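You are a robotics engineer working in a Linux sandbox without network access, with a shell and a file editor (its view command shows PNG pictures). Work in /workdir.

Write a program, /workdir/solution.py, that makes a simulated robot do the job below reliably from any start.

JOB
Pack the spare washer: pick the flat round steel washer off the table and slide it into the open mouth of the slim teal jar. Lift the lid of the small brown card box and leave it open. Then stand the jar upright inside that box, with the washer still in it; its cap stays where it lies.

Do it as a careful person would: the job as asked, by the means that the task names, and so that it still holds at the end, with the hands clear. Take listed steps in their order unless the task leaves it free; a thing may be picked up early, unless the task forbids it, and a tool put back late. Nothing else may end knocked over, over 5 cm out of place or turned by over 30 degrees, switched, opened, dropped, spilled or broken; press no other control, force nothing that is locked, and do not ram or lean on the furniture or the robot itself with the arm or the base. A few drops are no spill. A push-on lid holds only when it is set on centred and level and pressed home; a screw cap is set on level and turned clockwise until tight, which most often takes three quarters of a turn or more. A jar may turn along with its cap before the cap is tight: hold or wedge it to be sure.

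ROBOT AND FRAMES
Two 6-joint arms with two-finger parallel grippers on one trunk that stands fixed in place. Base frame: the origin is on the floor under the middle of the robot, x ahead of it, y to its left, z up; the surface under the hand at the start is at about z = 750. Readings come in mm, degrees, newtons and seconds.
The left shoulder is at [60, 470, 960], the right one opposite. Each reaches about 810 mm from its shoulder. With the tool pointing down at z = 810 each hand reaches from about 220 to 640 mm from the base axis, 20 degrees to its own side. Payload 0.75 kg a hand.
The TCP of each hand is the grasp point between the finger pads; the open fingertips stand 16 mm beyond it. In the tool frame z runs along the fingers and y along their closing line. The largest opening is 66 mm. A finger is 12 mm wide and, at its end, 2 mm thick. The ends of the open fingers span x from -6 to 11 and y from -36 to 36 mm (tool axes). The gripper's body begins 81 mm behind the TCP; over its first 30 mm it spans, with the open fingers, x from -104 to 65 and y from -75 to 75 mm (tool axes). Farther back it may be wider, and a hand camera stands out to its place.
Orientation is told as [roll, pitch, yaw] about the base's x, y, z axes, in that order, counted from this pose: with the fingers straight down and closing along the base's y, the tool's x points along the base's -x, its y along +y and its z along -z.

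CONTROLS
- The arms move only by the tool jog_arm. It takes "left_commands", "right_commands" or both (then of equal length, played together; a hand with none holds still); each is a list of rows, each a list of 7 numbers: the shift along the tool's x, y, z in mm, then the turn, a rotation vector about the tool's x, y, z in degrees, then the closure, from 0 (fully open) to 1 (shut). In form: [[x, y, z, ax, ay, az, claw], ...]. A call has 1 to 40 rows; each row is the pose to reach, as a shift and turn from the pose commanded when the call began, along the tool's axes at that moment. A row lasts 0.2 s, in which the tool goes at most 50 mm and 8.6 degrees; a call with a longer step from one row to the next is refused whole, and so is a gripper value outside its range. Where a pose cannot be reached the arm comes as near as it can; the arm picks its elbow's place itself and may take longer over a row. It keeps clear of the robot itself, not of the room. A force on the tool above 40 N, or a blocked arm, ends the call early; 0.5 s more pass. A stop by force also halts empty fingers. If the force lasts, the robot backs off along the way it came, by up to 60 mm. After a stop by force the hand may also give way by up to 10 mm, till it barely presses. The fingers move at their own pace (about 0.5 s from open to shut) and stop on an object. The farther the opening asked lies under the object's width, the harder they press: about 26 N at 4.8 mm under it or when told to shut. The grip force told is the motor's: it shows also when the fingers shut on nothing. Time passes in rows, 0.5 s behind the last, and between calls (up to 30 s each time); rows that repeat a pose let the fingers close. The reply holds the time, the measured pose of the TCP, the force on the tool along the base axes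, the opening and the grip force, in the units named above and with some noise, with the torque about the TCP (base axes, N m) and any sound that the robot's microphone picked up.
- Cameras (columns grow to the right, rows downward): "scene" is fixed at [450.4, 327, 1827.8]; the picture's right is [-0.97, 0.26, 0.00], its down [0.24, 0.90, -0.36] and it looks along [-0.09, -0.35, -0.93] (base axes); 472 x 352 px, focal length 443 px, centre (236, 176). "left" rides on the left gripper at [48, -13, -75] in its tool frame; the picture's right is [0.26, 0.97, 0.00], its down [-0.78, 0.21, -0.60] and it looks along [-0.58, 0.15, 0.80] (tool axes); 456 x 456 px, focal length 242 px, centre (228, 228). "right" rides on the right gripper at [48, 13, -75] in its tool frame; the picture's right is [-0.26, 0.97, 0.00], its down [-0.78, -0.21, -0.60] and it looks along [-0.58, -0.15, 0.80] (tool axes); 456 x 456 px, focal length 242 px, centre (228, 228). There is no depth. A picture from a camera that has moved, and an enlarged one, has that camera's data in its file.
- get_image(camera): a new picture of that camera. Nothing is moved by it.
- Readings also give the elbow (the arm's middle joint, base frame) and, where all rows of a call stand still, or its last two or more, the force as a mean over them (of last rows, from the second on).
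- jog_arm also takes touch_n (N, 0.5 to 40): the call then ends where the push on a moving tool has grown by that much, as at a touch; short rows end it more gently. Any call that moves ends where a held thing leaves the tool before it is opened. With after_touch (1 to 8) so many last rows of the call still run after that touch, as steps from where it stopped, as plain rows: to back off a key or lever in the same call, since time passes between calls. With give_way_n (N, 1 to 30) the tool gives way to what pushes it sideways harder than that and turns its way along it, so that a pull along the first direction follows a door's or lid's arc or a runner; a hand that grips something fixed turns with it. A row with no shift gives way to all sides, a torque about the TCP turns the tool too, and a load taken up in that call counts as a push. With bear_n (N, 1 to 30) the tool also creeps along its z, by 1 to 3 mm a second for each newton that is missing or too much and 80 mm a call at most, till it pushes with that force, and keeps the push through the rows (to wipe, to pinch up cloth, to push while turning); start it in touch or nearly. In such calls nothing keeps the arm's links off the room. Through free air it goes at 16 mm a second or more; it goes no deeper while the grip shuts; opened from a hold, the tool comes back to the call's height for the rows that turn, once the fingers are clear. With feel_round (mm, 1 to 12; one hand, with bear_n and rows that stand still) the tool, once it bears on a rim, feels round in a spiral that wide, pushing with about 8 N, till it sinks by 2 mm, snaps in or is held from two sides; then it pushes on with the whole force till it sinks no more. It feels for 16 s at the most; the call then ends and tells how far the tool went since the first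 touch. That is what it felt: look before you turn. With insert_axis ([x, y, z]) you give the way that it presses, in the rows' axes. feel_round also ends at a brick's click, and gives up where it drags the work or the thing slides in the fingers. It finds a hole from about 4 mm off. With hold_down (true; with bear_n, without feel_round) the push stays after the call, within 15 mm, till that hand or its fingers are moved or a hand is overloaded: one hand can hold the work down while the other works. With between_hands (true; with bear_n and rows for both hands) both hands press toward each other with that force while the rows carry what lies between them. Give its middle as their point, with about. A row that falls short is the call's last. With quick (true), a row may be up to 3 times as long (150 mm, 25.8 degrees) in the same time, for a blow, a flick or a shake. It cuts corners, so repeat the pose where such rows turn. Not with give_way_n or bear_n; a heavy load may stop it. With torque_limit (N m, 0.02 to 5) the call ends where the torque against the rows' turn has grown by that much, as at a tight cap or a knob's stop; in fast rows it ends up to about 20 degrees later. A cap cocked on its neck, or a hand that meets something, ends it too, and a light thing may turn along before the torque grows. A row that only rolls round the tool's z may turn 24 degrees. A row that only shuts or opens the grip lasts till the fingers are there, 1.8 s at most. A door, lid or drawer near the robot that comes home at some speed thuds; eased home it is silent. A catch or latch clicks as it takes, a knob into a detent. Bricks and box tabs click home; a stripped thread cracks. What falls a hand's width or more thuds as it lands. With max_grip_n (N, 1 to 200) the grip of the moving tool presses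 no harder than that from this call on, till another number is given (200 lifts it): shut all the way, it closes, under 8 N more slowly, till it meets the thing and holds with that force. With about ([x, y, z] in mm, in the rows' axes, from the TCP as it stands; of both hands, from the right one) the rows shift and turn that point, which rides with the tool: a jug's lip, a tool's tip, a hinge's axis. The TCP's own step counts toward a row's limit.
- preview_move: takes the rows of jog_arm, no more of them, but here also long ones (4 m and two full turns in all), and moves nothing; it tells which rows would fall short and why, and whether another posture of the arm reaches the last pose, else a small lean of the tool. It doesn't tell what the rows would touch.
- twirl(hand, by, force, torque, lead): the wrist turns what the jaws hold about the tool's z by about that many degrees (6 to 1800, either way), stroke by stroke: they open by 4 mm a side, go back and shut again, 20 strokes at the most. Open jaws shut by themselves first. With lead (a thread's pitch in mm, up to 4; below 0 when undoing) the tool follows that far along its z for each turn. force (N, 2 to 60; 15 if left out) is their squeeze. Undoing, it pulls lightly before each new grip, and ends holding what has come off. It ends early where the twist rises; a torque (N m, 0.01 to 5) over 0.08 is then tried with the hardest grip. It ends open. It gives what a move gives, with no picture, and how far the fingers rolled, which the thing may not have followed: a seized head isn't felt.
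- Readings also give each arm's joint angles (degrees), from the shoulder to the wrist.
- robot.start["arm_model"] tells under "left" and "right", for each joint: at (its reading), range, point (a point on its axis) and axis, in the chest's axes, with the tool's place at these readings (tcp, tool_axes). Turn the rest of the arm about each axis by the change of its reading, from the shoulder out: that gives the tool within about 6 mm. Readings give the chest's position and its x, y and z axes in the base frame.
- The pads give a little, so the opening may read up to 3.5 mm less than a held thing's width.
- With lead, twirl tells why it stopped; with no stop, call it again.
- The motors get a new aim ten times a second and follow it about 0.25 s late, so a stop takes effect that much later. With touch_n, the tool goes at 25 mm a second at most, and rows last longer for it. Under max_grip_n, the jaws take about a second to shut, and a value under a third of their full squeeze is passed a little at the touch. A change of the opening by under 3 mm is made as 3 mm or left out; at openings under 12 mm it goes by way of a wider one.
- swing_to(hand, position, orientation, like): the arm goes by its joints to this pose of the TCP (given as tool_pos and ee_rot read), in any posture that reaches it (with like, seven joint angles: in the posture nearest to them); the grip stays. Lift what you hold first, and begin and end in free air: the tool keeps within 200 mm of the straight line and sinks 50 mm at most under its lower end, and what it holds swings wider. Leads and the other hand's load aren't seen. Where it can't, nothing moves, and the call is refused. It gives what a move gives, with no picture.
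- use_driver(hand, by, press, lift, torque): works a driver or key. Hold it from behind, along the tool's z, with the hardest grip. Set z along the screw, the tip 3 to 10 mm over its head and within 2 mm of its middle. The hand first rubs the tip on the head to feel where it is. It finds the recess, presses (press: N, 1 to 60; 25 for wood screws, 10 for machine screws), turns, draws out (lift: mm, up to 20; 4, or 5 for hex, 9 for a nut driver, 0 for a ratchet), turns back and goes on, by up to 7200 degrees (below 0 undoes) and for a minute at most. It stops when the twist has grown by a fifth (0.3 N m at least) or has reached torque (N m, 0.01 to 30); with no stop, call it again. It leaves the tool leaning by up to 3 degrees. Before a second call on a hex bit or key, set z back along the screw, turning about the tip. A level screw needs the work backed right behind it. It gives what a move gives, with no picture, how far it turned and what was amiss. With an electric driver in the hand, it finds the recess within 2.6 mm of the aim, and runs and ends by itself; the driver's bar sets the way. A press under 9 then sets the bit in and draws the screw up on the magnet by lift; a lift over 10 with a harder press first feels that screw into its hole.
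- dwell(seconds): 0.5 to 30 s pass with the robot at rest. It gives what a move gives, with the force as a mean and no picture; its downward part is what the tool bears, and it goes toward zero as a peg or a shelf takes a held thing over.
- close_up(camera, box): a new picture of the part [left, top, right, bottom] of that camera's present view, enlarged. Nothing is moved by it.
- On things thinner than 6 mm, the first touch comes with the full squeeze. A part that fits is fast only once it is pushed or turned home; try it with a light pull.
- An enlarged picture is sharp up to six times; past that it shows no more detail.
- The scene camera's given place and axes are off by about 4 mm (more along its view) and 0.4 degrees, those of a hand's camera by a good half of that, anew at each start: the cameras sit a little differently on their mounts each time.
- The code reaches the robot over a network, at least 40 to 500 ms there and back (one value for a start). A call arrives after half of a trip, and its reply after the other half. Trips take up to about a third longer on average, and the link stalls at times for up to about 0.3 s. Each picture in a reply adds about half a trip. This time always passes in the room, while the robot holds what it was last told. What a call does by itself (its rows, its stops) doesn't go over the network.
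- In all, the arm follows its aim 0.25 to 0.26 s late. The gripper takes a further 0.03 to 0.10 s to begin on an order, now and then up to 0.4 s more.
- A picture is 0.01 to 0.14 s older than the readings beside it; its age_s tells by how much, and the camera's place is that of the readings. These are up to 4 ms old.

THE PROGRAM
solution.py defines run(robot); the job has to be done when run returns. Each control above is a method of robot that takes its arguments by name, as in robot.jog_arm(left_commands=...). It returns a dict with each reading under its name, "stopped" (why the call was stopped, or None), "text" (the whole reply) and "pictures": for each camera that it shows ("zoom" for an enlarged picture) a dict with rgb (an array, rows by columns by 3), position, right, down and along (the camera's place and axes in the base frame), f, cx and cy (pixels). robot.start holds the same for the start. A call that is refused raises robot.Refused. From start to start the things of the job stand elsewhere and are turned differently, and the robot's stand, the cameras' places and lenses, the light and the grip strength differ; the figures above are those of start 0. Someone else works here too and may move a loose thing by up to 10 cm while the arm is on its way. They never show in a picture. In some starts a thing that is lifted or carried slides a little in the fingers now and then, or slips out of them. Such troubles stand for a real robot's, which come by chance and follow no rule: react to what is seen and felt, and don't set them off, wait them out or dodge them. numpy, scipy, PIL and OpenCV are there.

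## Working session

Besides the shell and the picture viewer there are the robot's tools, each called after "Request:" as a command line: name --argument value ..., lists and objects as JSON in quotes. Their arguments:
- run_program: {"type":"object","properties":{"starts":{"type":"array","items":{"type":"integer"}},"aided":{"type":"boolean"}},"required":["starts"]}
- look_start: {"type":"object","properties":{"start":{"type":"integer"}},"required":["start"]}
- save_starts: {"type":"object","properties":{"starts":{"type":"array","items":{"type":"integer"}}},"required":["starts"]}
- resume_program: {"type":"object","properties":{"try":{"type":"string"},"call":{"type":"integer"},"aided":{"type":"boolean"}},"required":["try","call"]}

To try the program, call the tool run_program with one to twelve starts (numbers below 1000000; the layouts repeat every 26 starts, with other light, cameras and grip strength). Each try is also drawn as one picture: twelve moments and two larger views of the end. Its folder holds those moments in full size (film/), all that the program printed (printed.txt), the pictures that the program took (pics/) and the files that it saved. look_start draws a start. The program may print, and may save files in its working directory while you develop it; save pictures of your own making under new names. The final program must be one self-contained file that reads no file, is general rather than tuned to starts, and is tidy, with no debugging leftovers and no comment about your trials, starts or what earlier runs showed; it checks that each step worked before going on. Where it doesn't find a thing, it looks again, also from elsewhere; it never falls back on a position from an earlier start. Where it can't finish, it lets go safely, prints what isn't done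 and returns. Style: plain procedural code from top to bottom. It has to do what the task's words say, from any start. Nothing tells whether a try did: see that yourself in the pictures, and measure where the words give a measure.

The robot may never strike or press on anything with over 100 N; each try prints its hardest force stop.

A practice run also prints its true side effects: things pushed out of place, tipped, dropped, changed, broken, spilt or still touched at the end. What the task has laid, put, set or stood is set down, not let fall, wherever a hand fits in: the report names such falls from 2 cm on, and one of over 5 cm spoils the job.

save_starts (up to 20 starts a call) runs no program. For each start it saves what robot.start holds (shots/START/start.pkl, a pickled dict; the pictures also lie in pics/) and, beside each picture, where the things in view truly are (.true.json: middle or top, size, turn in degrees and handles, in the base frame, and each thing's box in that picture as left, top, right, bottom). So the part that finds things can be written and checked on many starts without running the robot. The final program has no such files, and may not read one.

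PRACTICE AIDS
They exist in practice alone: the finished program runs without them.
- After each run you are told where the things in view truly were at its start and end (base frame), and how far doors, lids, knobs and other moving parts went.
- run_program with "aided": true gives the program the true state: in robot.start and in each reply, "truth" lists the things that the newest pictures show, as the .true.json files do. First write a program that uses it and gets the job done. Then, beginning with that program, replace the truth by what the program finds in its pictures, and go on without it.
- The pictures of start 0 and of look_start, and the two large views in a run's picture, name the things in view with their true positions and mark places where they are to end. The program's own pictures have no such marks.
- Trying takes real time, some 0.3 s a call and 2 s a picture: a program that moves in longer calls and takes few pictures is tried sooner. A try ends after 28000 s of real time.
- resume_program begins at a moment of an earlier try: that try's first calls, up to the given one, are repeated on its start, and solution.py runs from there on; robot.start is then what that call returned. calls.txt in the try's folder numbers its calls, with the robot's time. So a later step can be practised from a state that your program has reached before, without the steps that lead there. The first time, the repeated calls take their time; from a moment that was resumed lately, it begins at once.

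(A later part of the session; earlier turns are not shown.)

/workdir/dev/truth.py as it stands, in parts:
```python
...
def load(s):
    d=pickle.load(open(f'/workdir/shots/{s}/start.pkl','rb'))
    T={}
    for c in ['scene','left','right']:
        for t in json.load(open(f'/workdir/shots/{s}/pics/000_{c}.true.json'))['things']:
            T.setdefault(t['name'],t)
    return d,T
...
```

```bash
cd /workdir && python3 - <<'E'
import pickle, numpy as np
np.set_printoptions(precision=2,suppress=True,linewidth=200,floatmode='fixed',sign=' ')
for s in (6,3):
  R=pickle.load(open(f'runs/014_start{s}/rec.pkl','rb'))
  for rec in (R[:83],R[83:]):
    L=np.array([a-q for _,_,a,q,_,_ in rec]); print(s,rec[0][3])
    for lo,hi in ((13,17),(28,33),(45,49),(60,65)): print('  ramp',L[lo:hi].mean(0),'sd',L[lo:hi].std(0))
    for k in range(66,83,3): print('  jump',rec[k-1][1],L[k], L[k]-L[k-1])
rec=pickle.load(open('runs/014_start6/rec.pkl','rb'))[83:]
q0=rec[0][3]
for k,(tag,n,a,q,tau,t) in enumerate(rec[:34]):
    print(k,'q',(q-q0),'lead',(a-q))
E
```

```text
6 [ 5.19 42.40 44.85 -0.33 55.65  0.01]
  ramp [-0.21 -3.16 -0.48  0.25  0.04 -0.06] sd [ 0.05  0.12  0.16  0.11  0.10  0.12]
  ramp [ 0.13 -0.59 -0.20  0.51  0.26 -0.07] sd [ 0.04  0.15  0.12  0.08  0.11  0.14]
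  ramp [-0.21 -3.00 -0.59  0.23  0.29 -0.08] sd [ 0.05  0.27  0.31  0.14  0.28  0.13]
  ramp [ 0.06 -0.28 -0.80  0.50  0.51 -0.10] sd [ 0.06  0.12  0.16  0.20  0.25  0.19]
  jump 2 [-0.14 -2.79 -1.22  0.20  0.56 -0.18] [ 0.00 -0.08  0.39  0.11 -0.10 -0.07]
  jump 2 [-0.07 -0.23 -0.46  0.91  0.54 -0.29] [-0.01  0.07 -0.23  0.01  0.16 -0.02]
  jump 4 [-0.24 -2.70 -1.60  0.29  0.56 -0.07] [ 0.00 -0.01  0.07 -0.00 -0.06  0.00]
  jump 4 [ 0.12 -0.37 -0.39  0.47  0.41  0.04] [-0.03 -0.13  0.14  0.02 -0.11 -0.04]
  jump 12 [-0.22 -3.18 -0.62  0.31 -0.05 -0.21] [ 0.05 -0.01  0.07 -0.16 -0.07  0.13]
  jump 12 [ 0.09 -0.19 -0.84  0.57  0.69 -0.12] [ 0.01  0.00 -0.04 -0.09  0.04  0.14]
6 [  5.26   5.02 100.02  -0.54  44.66   0.52]
  ramp [-0.10 -2.19 -1.13  0.43  0.07 -0.26] sd [ 0.05  0.12  0.12  0.15  0.14  0.18]
  ramp [ 0.19 -0.05 -0.39  0.65  0.37 -0.16] sd [ 0.04  0.05  0.04  0.05  0.09  0.05]
  ramp [-0.11 -2.12 -1.29  0.48  0.21 -0.30] sd [ 0.06  0.03  0.05  0.10  0.04  0.18]
  ramp [ 0.15 -0.25 -0.49  0.75  0.53 -0.33] sd [ 0.03  0.11  0.10  0.07  0.12  0.04]
  jump 2 [-0.23 -2.22 -1.20  0.61  0.15 -0.55] [ 0.01 -0.01  0.07 -0.01  0.04  0.01]
  jump 2 [ 0.16 -0.40 -0.36  0.35  0.41  0.11] [-0.06 -0.22  0.07 -0.10 -0.25  0.02]
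  jump 4 [-0.19 -2.16 -1.13  0.51  0.12 -0.52] [-0.02 -0.02  0.10  0.16  0.02 -0.13]
  jump 4 [ 0.27 -0.24 -0.04  0.20  0.13  0.22] [ 0.02 -0.13  0.05 -0.08 -0.11 -0.00]
  jump 12 [-0.02 -2.28 -0.92  0.11 -0.16  0.16] [ 0.00 -0.03  0.09 -0.00 -0.06  0.00]
  jump 12 [ 0.00 -0.16 -0.63  0.84  0.53 -0.63] [-0.00 -0.01 -0.03  0.00 -0.06 -0.00]
3 [ 5.03 42.00 46.53 -0.22 54.26 -0.16]
  ramp [-0.19 -3.13 -0.08  0.02 -0.20 -0.16] sd [ 0.02  0.16  0.10  0.08  0.19  0.15]
  ramp [ 0.13 -0.58 -0.05  0.12 -0.03  0.06] sd [ 0.03  0.18  0.25  0.14  0.27  0.12]
  ramp [-0.15 -3.22  0.27  0.14 -0.59 -0.09] sd [ 0.06  0.15  0.08  0.18  0.16  0.20]
  ramp [ 0.15 -0.54  0.28  0.15 -0.28  0.01] sd [ 0.04  0.10  0.19  0.10  0.18  0.09]
  jump 2 [-0.24 -2.92 -0.07  0.00 -0.56 -0.15] [ 0.07  0.13  0.19 -0.19  0.08  0.15]
  jump 2 [-0.15 -0.90  1.05  0.43 -0.59 -0.33] [-0.02 -0.16  0.22  0.01 -0.16 -0.02]
  jump 4 [-0.13 -3.52  0.68 -0.20 -1.02  0.06] [ 0.04 -0.00  0.17  0.01  0.04  0.09]
  jump 4 [ 0.12 -0.67  0.25  0.35 -0.12 -0.07] [-0.03 -0.14 -0.04 -0.07 -0.02 -0.13]
  jump 12 [-0.02 -3.22  0.71 -0.44 -0.74  0.26] [ 0.01 -0.04  0.14 -0.01 -0.09  0.01]
  jump 12 [ 0.17 -0.54  0.10  0.22 -0.11 -0.11] [ 0.00  0.00 -0.02  0.00  0.02 -0.00]
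3 [  4.88   4.74 100.09   0.16  44.76  -0.31]
  ramp [-0.10 -2.27 -0.59 -0.11 -0.42  0.19] sd [ 0.05  0.06  0.08  0.24  0.09  0.12]
  ramp [ 0.10 -0.13 -0.22  0.25 -0.00 -0.01] sd [ 0.06  0.04  0.09  0.11  0.15  0.04]
  ramp [-0.07 -2.22 -0.60 -0.16 -0.24  0.26] sd [ 0.01  0.09  0.09  0.08  0.09  0.01]
  ramp [ 0.08 -0.22 -0.27  0.21  0.19  0.18] sd [ 0.05  0.10  0.09  0.14  0.09  0.21]
  jump 2 [-0.18 -2.03 -0.99 -0.07 -0.26 -0.29] [ 0.01  0.01  0.15 -0.01 -0.05  0.01]
  jump 2 [ 0.17 -0.02 -0.75  0.18  0.81  0.20] [-0.05  0.00 -0.06  0.04  0.06 -0.07]
  jump 4 [-0.19 -2.06 -0.89  0.01 -0.22 -0.27] [ 0.00  0.04 -0.03 -0.00  0.09  0.00]
  jump 4 [ 0.20 -0.35  0.12  0.23 -0.02  0.28] [-0.03  0.00 -0.06  0.02  0.06 -0.04]
  jump 12 [ 0.08 -2.36 -0.39 -0.33 -0.61  0.44] [ 0.00 -0.02  0.02 -0.00 -0.00  0.00]
  jump 12 [ 0.09 -0.26 -0.24 -0.33  0.14  0.66] [ 0.09  0.02 -0.02 -0.73  0.00  0.85]
0 q [ 0.00  0.00  0.00  0.00  0.00  0.00] lead [ 0.04 -2.16 -0.15  0.66 -0.14 -0.47]
1 q [-0.02 -0.33  0.09 -0.13 -0.16 -0.10] lead [-0.02 -2.14 -0.36  0.73 -0.08 -0.47]
2 q [-0.00 -0.78  0.09  0.00 -0.41 -0.17] lead [-0.12 -1.98 -0.49  0.54  0.07 -0.49]
3 q [ 0.04 -0.92  0.07 -0.25 -0.45 -0.04] lead [-0.24 -2.14 -0.58  0.73  0.01 -0.73]
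4 q [-0.02 -0.98 -0.01 -0.20 -0.31 -0.13] lead [-0.26 -2.38 -0.62  0.62 -0.23 -0.74]
5 q [-0.06 -1.57 -0.06 -0.30 -0.48 -0.26] lead [-0.30 -2.10 -0.70  0.66 -0.16 -0.71]
6 q [-0.19 -1.83 -0.16 -0.12 -0.82 -0.58] lead [-0.25 -2.14 -0.72  0.42  0.08 -0.49]
7 q [-0.24 -1.89 -0.32 -0.14 -0.60 -0.69] lead [-0.28 -2.38 -0.68  0.38 -0.23 -0.48]
8 q [-0.61 -2.40 -0.23  0.11 -0.69 -1.42] lead [ 0.01 -2.17 -0.89  0.07 -0.25  0.15]
9 q [-0.71 -2.59 -0.19  0.14 -1.04 -1.60] lead [ 0.03 -2.28 -1.04 -0.02  0.00  0.23]
10 q [-0.74 -3.00 -0.25 -0.09 -1.08 -1.61] lead [-0.02 -2.16 -1.11  0.15 -0.06  0.15]
11 q [-0.70 -3.23 -0.37 -0.62 -1.23 -1.10] lead [-0.14 -2.24 -1.10  0.62 -0.01 -0.47]
12 q [-0.70 -3.56 -0.50 -0.72 -1.37 -1.18] lead [-0.22 -2.21 -1.09  0.66  0.04 -0.49]
13 q [-0.83 -3.73 -0.75 -0.65 -1.36 -1.41] lead [-0.17 -2.33 -0.97  0.53 -0.08 -0.36]
14 q [-1.04 -4.09 -0.75 -0.42 -1.51 -1.90] lead [-0.04 -2.28 -1.08  0.24 -0.03  0.03]
15 q [-1.09 -4.63 -0.72 -0.58 -1.90 -1.70] lead [-0.07 -2.04 -1.23  0.34  0.27 -0.26]
16 q [-1.13 -4.87 -0.82 -0.93 -1.88 -1.63] lead [-0.11 -2.10 -1.25  0.63  0.14 -0.44]
17 q [-1.12 -4.92 -0.81 -0.88 -1.92 -1.58] lead [-0.04 -1.74 -1.14  0.64  0.29 -0.39]
18 q [-1.13 -4.94 -0.82 -0.45 -1.99 -1.74] lead [ 0.05 -1.43 -1.02  0.27  0.45 -0.13]
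19 q [-1.09 -4.94 -0.79 -0.58 -2.21 -1.53] lead [ 0.09 -1.12 -0.92  0.46  0.78 -0.24]
20 q [-0.94 -4.95 -0.80 -0.96 -1.89 -1.06] lead [ 0.02 -0.81 -0.79  0.90  0.55 -0.61]
21 q [-0.94 -4.95 -0.80 -0.90 -1.88 -1.03] lead [ 0.10 -0.51 -0.67  0.90  0.64 -0.54]
22 q [-0.86 -4.95 -0.72 -0.06 -1.96 -1.73] lead [ 0.10 -0.21 -0.64  0.12  0.83  0.26]
23 q [-0.78 -4.77 -0.72 -0.75 -1.64 -0.79] lead [ 0.10 -0.10 -0.51  0.86  0.60 -0.58]
24 q [-0.72 -4.44 -0.78 -0.42 -1.40 -1.07] lead [ 0.12 -0.13 -0.33  0.60  0.47 -0.20]
25 q [-0.75 -4.11 -0.61 -0.13 -1.40 -1.31] lead [ 0.23 -0.15 -0.39  0.36  0.57  0.15]
26 q [-0.77 -3.85 -0.43 -0.12 -1.14 -1.35] lead [ 0.33 -0.12 -0.44  0.42  0.41  0.28]
27 q [-0.62 -3.58 -0.35 -0.15 -0.98 -1.05] lead [ 0.26 -0.08 -0.40  0.50  0.35  0.09]
28 q [-0.49 -3.26 -0.23 -0.14 -1.03 -0.79] lead [ 0.21 -0.11 -0.41  0.56  0.49 -0.08]
29 q [-0.35 -2.98 -0.13 -0.20 -0.89 -0.55] lead [ 0.14 -0.08 -0.38  0.68  0.45 -0.21]
30 q [-0.37 -2.80  0.06 -0.13 -0.66 -0.55] lead [ 0.24  0.04 -0.45  0.66  0.32 -0.12]
31 q [-0.19 -2.45  0.09 -0.06 -0.54 -0.37] lead [ 0.15 -0.02 -0.36  0.66  0.31 -0.20]
32 q [-0.15 -2.07  0.18 -0.03 -0.41 -0.27] lead [ 0.18 -0.09 -0.33  0.69  0.27 -0.20]
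33 q [-0.15 -2.06  0.21 -0.03 -0.45 -0.27] lead [ 0.10 -0.40 -0.48  0.63  0.21 -0.30]
```

```bash
cd /workdir && ls src dev runs && cat dev/build.sh && cat src/a_head.py src/b_vision.py
```

```text
dev:
build.sh
col.py
core.py
ef.py
fing.py
fing2.py
fing3.py
fing4.py
jarprof.py
kin.py
lib0.py
lib1.py
list.py
m1.png
m2.png
m_start16.png
m_start2.png
m_start3.png
mont.py
moves.py
t2.py
t_cal.py
t_find.py
t_geo.py
t_hook.py
t_top.py
truth.py
x1.py
x2.py
x3.py

runs:
003_start1
004_start1
004_start12
005_start16
005_start2
005_start3
006_start23
007_start23
007_start6
008_start10
009_start10
010_start6
011_start6
012_start10
012_start6
013_start3
013_start6
014_start3
014_start6

src:
a_head.py
b_vision.py
c_arm.py
d_look.py
e_washer.py
f_lid.py
g_jar.py
h_run.py
z_dev.py
#!/bin/bash
# build.sh [experiment.py] : development build;  build.sh final : clean build
cd /workdir
if [ "$1" = final ]; then cat src/[a-y]_*.py | grep -v '# DEV$' > solution.py
else cat src/[a-y]_*.py $1 src/z_dev.py > solution.py; fi
python3 -m py_compile solution.py
"""Pack the spare washer: washer into the jar, box lid up, jar into the box.

Lengths are in mm, angles in degrees.  A pose is a pair (position, rotation matrix);
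that of the box has the lid's angle as a third item.
The arms' readings are some degrees off, so every fine move follows a look with a hand
camera, in which the outline of a thing of known shape tells where the hand really is.
"""
import cv2
import numpy as np
from scipy.spatial.transform import Rotation

TABLE = 750.0
UP = np.array([0.0, 0.0, 1.0])
WORK_AREA = ((150.0, 850.0), (-480.0, 520.0))
CLUTTER_H = 120.0  # the height kept free for what stands to the left of the work area

# The things, each in a frame at the middle of its foot.  The box's front is its +x.
WASHER_R, WASHER_HOLE_R, WASHER_H = 12.0, 6.25, 2.5
JAR_R, JAR_H, NECK_R, MOUTH_R = 32.0, 195.0, 27.8, 26.4
BOX_X, BOX_Y, BOX_H, CARD = 36.0, 56.0, 50.0, 1.5
LID_LENGTH, LID_OPEN = 80.0, 130.0

# The open +y finger in the tool frame: the corners of its outline as its camera sees it.
FINGER_OUTLINE = np.array([[-21.8, 38.4, -44.2], [-1.6, 33.3, 16.0], [8.7, 33.4, 16.0], [14.2, 45.8, -11.7]])
FINGER_ROOT = np.array([[-27.0, 39.0, -62.0], [25.0, 39.0, -62.0], [24.0, 68.0, -62.0], [-20.0, 68.0, -62.0]])
TIP_X, TIP_Z, FULL_OPENING = 3.5, 16.0, 66.0

# The arm: link lengths, and the ranges of waist, shoulder, elbow, forearm, wrist and roll.
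SIDE = {"left": -1.0, "right": 1.0}
UPPER_ARM, ELBOW_OFFSET, FOREARM, WRIST_TO_TCP = 300.0, 59.55, 300.0, 199.8
JOINT_LOW = np.array([-175.0, -104.0, 2.0, -175.0, -105.0, -175.0])
JOINT_HIGH = np.array([175.0, 70.0, 178.0, 175.0, 126.0, 175.0])
TOOL_DOWN = np.diag([-1.0, 1.0, -1.0])


class Trouble(Exception):
    """A step that cannot be finished."""


# ---------------------------------------------------------------- geometry

def unit(v):
    return v / np.linalg.norm(v, axis=-1, keepdims=True)


def turn(vector):
    """The rotation matrix of a rotation vector."""
    return cv2.Rodrigues(np.radians(np.asarray(vector, float)))[0]


def turn_vector(rotation):
    return Rotation.from_matrix(rotation).as_rotvec(degrees=True)


def rot_x(angle):
    return turn([angle, 0, 0])


def rot_y(angle):
    return turn([0, angle, 0])


def rot_z(angle):
    return turn([0, 0, angle])


def heading(v):
    return np.degrees(np.arctan2(v[1], v[0]))


def tilt_of(rotation):
    return np.degrees(np.arccos(np.clip(rotation[2, 2], -1, 1)))


def frame_along(direction):
    """Some rotation whose z axis has this direction."""
    across = unit(np.cross([0.3, 0.5, 0.8], direction))
    return np.stack([across, np.cross(unit(direction), across), unit(direction)], 1)


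def placed(pose, points):
    """Points of a thing's own frame in the base frame."""
    return pose[0] + np.asarray(points, float) @ pose[1].T


def seen_from(pose, points):
    """Points of the base frame in a thing's own frame."""
    return (np.asarray(points, float) - pose[0]) @ pose[1]


def on_table(xy, yaw=0.0):
    return np.array([xy[0], xy[1], TABLE]), rot_z(yaw)


def circle(radius, z, angles):
    """Points of a level circle, and its tangents."""
    c, s = np.cos(np.radians(angles)), np.sin(np.radians(angles))
    return np.stack([radius * c, radius * s, z + 0 * c], 1), np.stack([-s, c, 0 * c], 1)


def block(x0, x1, y0, y1, z0, z1):
    return np.array([[x, y, z] for x in (x0, x1) for y in (y0, y1) for z in (z0, z1)], float)


def lid_point(along, across, above, angle):
    """A point of the lid, measured from its hinge, in the box's frame."""
    return np.array([-BOX_X, 0.0, BOX_H]) + rot_y(-angle) @ [along, across, above]


def box_parts(lid_angle):
    """The corners of the box's body and of its lid."""
    lid = [lid_point(*corner, lid_angle) for corner in block(0, LID_LENGTH, -BOX_Y, BOX_Y, 0, CARD)]
    return [block(-BOX_X, BOX_X, -BOX_Y, BOX_Y, 0, BOX_H), np.array(lid)]


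# ---------------------------------------------------------------- pictures

LIGHT, WARM, TEAL = np.eye(3)


def make_view(picture, eye=None, axes=None):
    """A picture as three maps (lightness, red over blue, green over red) with its camera."""
    logs = np.log(cv2.GaussianBlur(picture["rgb"].astype(np.float32), (0, 0), 0.8) + 8)
    maps = np.stack([logs.mean(2), logs[..., 0] - logs[..., 2], logs[..., 1] - logs[..., 0]], -1)
    return {
        "maps": maps,
        "eye": np.array(picture["position"], float) if eye is None else eye,
        "axes": np.array([picture[k] for k in ("right", "down", "along")], float) if axes is None else axes,
        "f": picture["f"],
        "centre": np.array([picture["cx"], picture["cy"]], float),
        "hidden": np.zeros(maps.shape[:2], np.uint8),
    }


def project(view, points):
    local = (np.asarray(points, float) - view["eye"]) @ view["axes"].T
    return view["centre"] + view["f"] * local[..., :2] / np.maximum(local[..., 2:], 1.0)


def sample(image, pixels):
    """An image's values at an array of pixels that has two leading axes."""
    grid = np.clip(pixels - 0.5, -10, 5000).astype(np.float32)
    return cv2.remap(image, grid, None, cv2.INTER_LINEAR, borderMode=cv2.BORDER_REPLICATE)


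def in_sight(view, pixels):
    height, width = view["hidden"].shape
    inside = ((pixels > 2) & (pixels < [width - 2, height - 2])).all(-1)
    index = np.clip(pixels, 0, [width - 1, height - 1]).astype(int)
    return inside & (view["hidden"][index[..., 1], index[..., 0]] == 0)


def hide(view, points, margin=3):
    """Marks the part of a view that a convex body with these corners covers."""
    hull = cv2.convexHull(np.clip(project(view, points), -20000, 20000).astype(np.int32))
    cv2.fillConvexPoly(view["hidden"], hull, 1)
    cv2.polylines(view["hidden"], [hull], True, 1, 2 * margin)


# ---------------------------------------------------------------- outlines
# An outline function takes the eye, in the thing's frame, and gives a list of edges:
# (points, tangents, contrast).  Seen from the eye the thing lies to the left of the
# tangents, and its colour exceeds that on the other side by the mix of maps in contrast.

def straight_edge(a, b, contrast, spacing=3.0):
    count = max(2, int(np.linalg.norm(b - a) / spacing))
    return a + np.outer(np.linspace(0.08, 0.92, count), b - a), np.tile(unit(b - a), (count, 1)), contrast


def convex_outline(parts, eye, contrast):
    """The outline of a union of convex bodies."""
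    view = {"eye": eye, "axes": frame_along(np.mean(np.concatenate(parts), 0) - eye).T, "f": 1000.0, "centre": 0.0}
    flat = [project(view, part).astype(np.float32) for part in parts]
    orders = [cv2.convexHull(points, clockwise=True, returnPoints=False).ravel() for points in flat]
    edges = []
    for i, (part, order) in enumerate(zip(parts, orders)):
        for a, b in zip(part[order], part[np.roll(order, -1)]):
            if np.linalg.norm(b - a) < 6:
                continue
            points, tangents, _ = straight_edge(a, b, contrast)
            free = np.array([all(cv2.pointPolygonTest(flat[k][orders[k]], tuple(pixel), True) < (-1 if k < i else 1)
                                 for k in range(len(parts)) if k != i) for pixel in project(view, points)])
            edges.append((points[free], tangents[free], contrast))
    return edges


def box_outline(eye, lid_angle):
    return convex_outline(box_parts(lid_angle), eye, 5.0 * WARM)


def washer_outline(eye):
    facing = heading(eye)
    near, far = facing + np.arange(-85, 86, 7.0), facing + np.arange(95, 266, 7.0)
    edges = [circle(WASHER_R, WASHER_H, far), circle(WASHER_R, WASHER_H, near)]
    for angles in (near, far):
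        points, tangents = circle(WASHER_HOLE_R, WASHER_H, angles[::2])
        edges.append((points, -tangents))
    return [(points, tangents, -5.0 * WARM) for points, tangents in edges]


def jar_radius(z):
    return np.interp(z, [0, 4, 166, 179, JAR_H], [29.0, 31.5, 31.5, NECK_R, NECK_R])


def jar_outline(eye):
    facing, distance = heading(eye), np.hypot(eye[0], eye[1])
    edges = []
    if distance > JAR_R + 8:
        heights = np.arange(10.0, 190.0, 4.0)
        radii = jar_radius(heights)
        spread = np.degrees(np.arccos(radii / distance))
        for side in (-1, 1):
            points = circle(radii, heights, facing + side * spread)[0]
            edges.append((points, np.tile(side * UP, (len(points), 1)), 3.0 * TEAL))
        edges.append((*circle(30.0, 1.0, facing + np.linspace(-0.8, 0.8, 20) * spread[0]), 3.0 * TEAL))
        edges.append((*circle(NECK_R, JAR_H, facing + np.linspace(spread[-1] + 8, 352 - spread[-1], 30)), 3.0 * TEAL))
    else:
        edges.append((*circle(NECK_R, JAR_H, np.arange(0, 360, 9.0)), 3.0 * TEAL))
    edges.append((*circle(MOUTH_R, JAR_H, np.arange(0, 360, 9.0)), -2.0 * LIGHT))
    return edges


def finger_outline(_eye):
    edges = []
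    for corners in (FINGER_OUTLINE[::-1], FINGER_OUTLINE * [1, -1, 1]):
        edges += [straight_edge(a, b, -1.5 * LIGHT, min(2.0, np.linalg.norm(b - a) / 10))
                  for a, b in zip(corners, corners[1:])]
    return edges


# ---------------------------------------------------------------- fitting outlines to pictures

def outline_in_view(view, outline, pose):
    """An outline's points in the base frame, their pixels, outward normals and contrasts."""
    edges = outline(seen_from(pose, view["eye"]), *pose[2:])
    points = placed(pose, np.concatenate([edge[0] for edge in edges]))
    tangents = np.concatenate([edge[1] for edge in edges]) @ pose[1].T
    contrast = np.concatenate([np.tile(edge[2], (len(edge[0]), 1)) for edge in edges])
    pixels = project(view, points)
    run = unit(project(view, points + 0.1 * tangents) - pixels + 1e-9)
    return points, pixels, np.stack([-run[:, 1], run[:, 0]], 1), contrast


def best_shift(view, pixels, normals, contrast, reach, band):
    """The shift of an outline in the picture that best parts the thing's colour from the rest."""
    maps = cv2.GaussianBlur(view["maps"], (0, 0), band / 2)
    steps = np.arange(-reach, reach + 1e-6, max(band / 2, reach / 20))
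    shifts = np.stack(np.meshgrid(steps, steps), -1).reshape(-1, 1, 2)
    inner, outer = pixels - band * normals + shifts, pixels + band * normals + shifts
    step = ((sample(maps, inner) - sample(maps, outer)) * contrast).sum(-1)
    score = (np.clip(step, -0.5, 1.0) * in_sight(view, inner) * in_sight(view, outer)).mean(1)
    return shifts[np.argmax(score - 0.03 * (np.linalg.norm(shifts[:, 0], axis=1) / reach) ** 2), 0]


def nearest_edges(view, pixels, normals, contrast, reach):
    """How far along each normal the best edge lies, and whether it is a clear one."""
    half = int(max(2, reach / 2))
    offsets = np.arange(-2 * int(reach) - half, 2 * int(reach) + half + 1) / 2
    line = pixels[:, None] + normals[:, None] * offsets[:, None]
    profile = (sample(view["maps"], line) * contrast[:, None]).sum(-1)
    total = np.cumsum(profile, 1) - profile / 2
    step = (2 * total[:, half:-half] - total[:, :-2 * half] - total[:, 2 * half:]) / half
    offsets = offsets[half:-half]
    rows = np.arange(len(pixels))
    best = np.clip(np.argmax(step * (1 - 0.3 * (offsets / reach) ** 2), 1), 1, len(offsets) - 2)
    before, peak, after = step[rows, best - 1], step[rows, best], step[rows, best + 1]
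    found = offsets[best] + np.clip(0.25 * (before - after) / np.minimum(before - 2 * peak + after, -1e-9), -0.5, 0.5)
    return found, (peak > 0.1) & in_sight(view, pixels + normals * found[:, None])


def lid_swing(box, points):
    """How far these points of a box move when its lid opens by a degree."""
    from_hinge = seen_from(box, points) - [-BOX_X, 0, BOX_H]
    return np.radians(np.cross([0, -1, 0], from_hinge) * (from_hinge[:, 2:] > 0.01)) @ box[1].T


def align(views, outline, pose, pivot, spread, search=0.0, reach=10.0):
    """Moves a thing till its outline lies on the edges in the views.

    A box's pose has the lid's angle as a third item.  spread tells how far the pose may be
    off (3 shifts, 3 turns about the pivot, the lid), search how far in mm the thing is first
    looked for, and reach how far single edges may lie from there.
    Returns the pose and the share of the outline in sight that lies on an edge.
    """
    spread = np.maximum(np.append(spread, 0.0)[:7], 1e-3)
    scales = [view["f"] / np.linalg.norm(pose[0] - view["eye"]) for view in views]
    change, fitted, share = np.zeros(7), pose, 0.0
    stages = [reach * 0.6 ** k for k in range(12) if reach * 0.6 ** k > 1.8 / max(scales)] + [0.0, 0.0]
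    for stage in ([None] if search else []) + stages:
        lines, misses, windows, clear, visible = [], [], [], [], []
        for view, scale in zip(views, scales):
            points, pixels, normals, contrast = outline_in_view(view, outline, fitted)
            window = max(2.5, (reach if stage is None else stage) * scale)
            if stage is None:
                miss = normals @ best_shift(view, pixels, normals, contrast, search * scale, max(1.5, window / 2))
                good = np.ones(len(miss), bool)
            else:
                miss, good = nearest_edges(view, pixels, normals, contrast, window)
                good &= in_sight(view, pixels)
            slope = np.stack([((project(view, points + 0.01 * axis) - pixels) * normals).sum(1) * 100
                              for axis in np.eye(3)], 1)
            lines.append(np.column_stack([slope, np.radians(np.cross(points - pivot - change[:3], slope)),
                                          (lid_swing(fitted, points) * slope).sum(1)]))
            misses.append(miss)
            windows.append(np.full(len(miss), window))
            clear.append(good)
            visible.append(in_sight(view, pixels))
        lines, misses, windows, clear, visible = map(np.concatenate, (lines, misses, windows, clear, visible))
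        step = np.zeros(7)
        for softness in (1.0, 0.5, 0.3, 0.2, 0.2):
            weights = clear / ((softness * windows) ** 2 + (misses - lines @ step) ** 2) / 8
            step = np.linalg.solve((lines.T * weights) @ lines + np.diag(spread ** -2),
                                   (lines.T * weights) @ misses - change / spread ** 2)
        change += step
        rotation = turn(change[3:6])
        fitted = (pivot + change[:3] + rotation @ (pose[0] - pivot), rotation @ pose[1],
                  *[lid_angle + change[6] for lid_angle in pose[2:]])
        share = (clear & (abs(misses - lines @ step) < 1.3)).sum() / max(visible.sum(), 0.4 * len(visible))
    return fitted, share


# ---------------------------------------------------------------- finding things anywhere in a view

def work_grid(z, step):
    x, y = np.meshgrid(np.arange(*WORK_AREA[0], step), np.arange(*WORK_AREA[1], step), indexing="ij")
    return np.stack([x, y, np.full_like(x, z)], -1)


def peaks(score, grid, least, apart, most=4):
    """The places of the highest separate peaks of a score over the work grid."""
    score, found = score.copy(), []
    while len(found) < most and score.max() > least:
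        place = grid[np.unravel_index(np.argmax(score), score.shape)][:2]
        found.append(place)
        score[np.linalg.norm(grid[..., :2] - place, axis=-1) < apart] = -np.inf
    return found


def ring_samples(view, maps, grid, radius, count, z=0.0):
    """The maps on a ring round each place of the grid, and whether these points are in sight."""
    pixels = [project(view, grid + point) for point in circle(radius, z, np.arange(count) * 360 / count)[0]]
    return np.array([sample(maps, p) for p in pixels]), np.array([in_sight(view, p) for p in pixels])


def wood_colour(view):
    """The middle colour of the table's wood in a view."""
    pixels = project(view, work_grid(TABLE, 8.0))
    colours = sample(view["maps"], pixels)[in_sight(view, pixels)]
    if len(colours) < 10:
        return np.zeros(3)
    colours = colours[(colours[:, 0] >= np.percentile(colours[:, 0], 50))]
    return np.median(colours[colours[:, 2] <= np.percentile(colours[:, 2], 70)], 0)


def washer_places(view):
    """Small rings that are greyer than the wood all round them."""
    grid, wood = work_grid(TABLE + WASHER_H, 2.0), wood_colour(view)
    metal, seen = ring_samples(view, view["maps"], grid, 9.0, 8)
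    around, _ = ring_samples(view, view["maps"], grid, 18.0, 8)
    score = np.sort(around[..., 1] - metal[..., 1], 0)[1] - np.maximum(abs(metal[..., 2].mean(0)) - 0.2, 0)
    off_wood = abs(np.median(around, 0) - wood)
    on_wood = (off_wood[..., 0] < 1.0) & (off_wood[..., 1] < 0.2) & (off_wood[..., 2] < 0.2)
    return peaks(np.where(seen.all(0) & on_wood, score, -1), grid, 0.04, 30)


def jar_places(view):
    """Tall teal columns with a dark mouth."""
    grid, wood = work_grid(TABLE, 4.0), wood_colour(view)
    teal = np.clip((view["maps"][..., 2] - wood[2] - 0.2) / 0.15, 0, 1).astype(np.float32)
    rings = [ring_samples(view, teal, grid, 20.0, 6, z) for z in (10.0, 70.0, 130.0, JAR_H)]
    filled = np.mean([values * seen + 0.4 * ~seen for values, seen in rings], (0, 1))
    beside = np.mean([np.sort(ring_samples(view, teal, grid, 42.0, 12, z)[0], 0)[:5] for z in (10.0, 100.0, JAR_H)], (0, 1))
    mouth, seen = ring_samples(view, view["maps"], grid, 14.0, 8, JAR_H)
    dark = np.clip(wood[0] - np.sort(mouth[..., 0], 0)[2] - 0.6, 0, 0.7)
    return peaks(np.where(seen.mean(0) > 0.5, filled - beside + 0.5 * dark, -1), grid, 0.85, 60)


def box_places(view):
    """Patches of the lid's size that are browner than the wood round them."""
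    grid = work_grid(TABLE + BOX_H, 4.0)
    maps = cv2.GaussianBlur(view["maps"], (0, 0), 1.5)
    inner, seen = ring_samples(view, maps, grid, 26.0, 8)
    around, _ = ring_samples(view, maps, grid, 95.0, 12)
    wood = wood_colour(view)
    score = np.sort(inner[..., 1], 0)[2] - np.maximum(np.median(around[..., 1], 0), wood[1] - 0.05)
    brown = (np.median(inner[..., 2], 0) < wood[2] + 0.05) & (np.median(inner[..., 0], 0) > wood[0] - 1.8)
    score = cv2.GaussianBlur(np.where(brown & (seen.mean(0) > 0.6), score, 0).astype(np.float32), (0, 0), 2.5)
    return peaks(score, grid, 0.08, 100)
```

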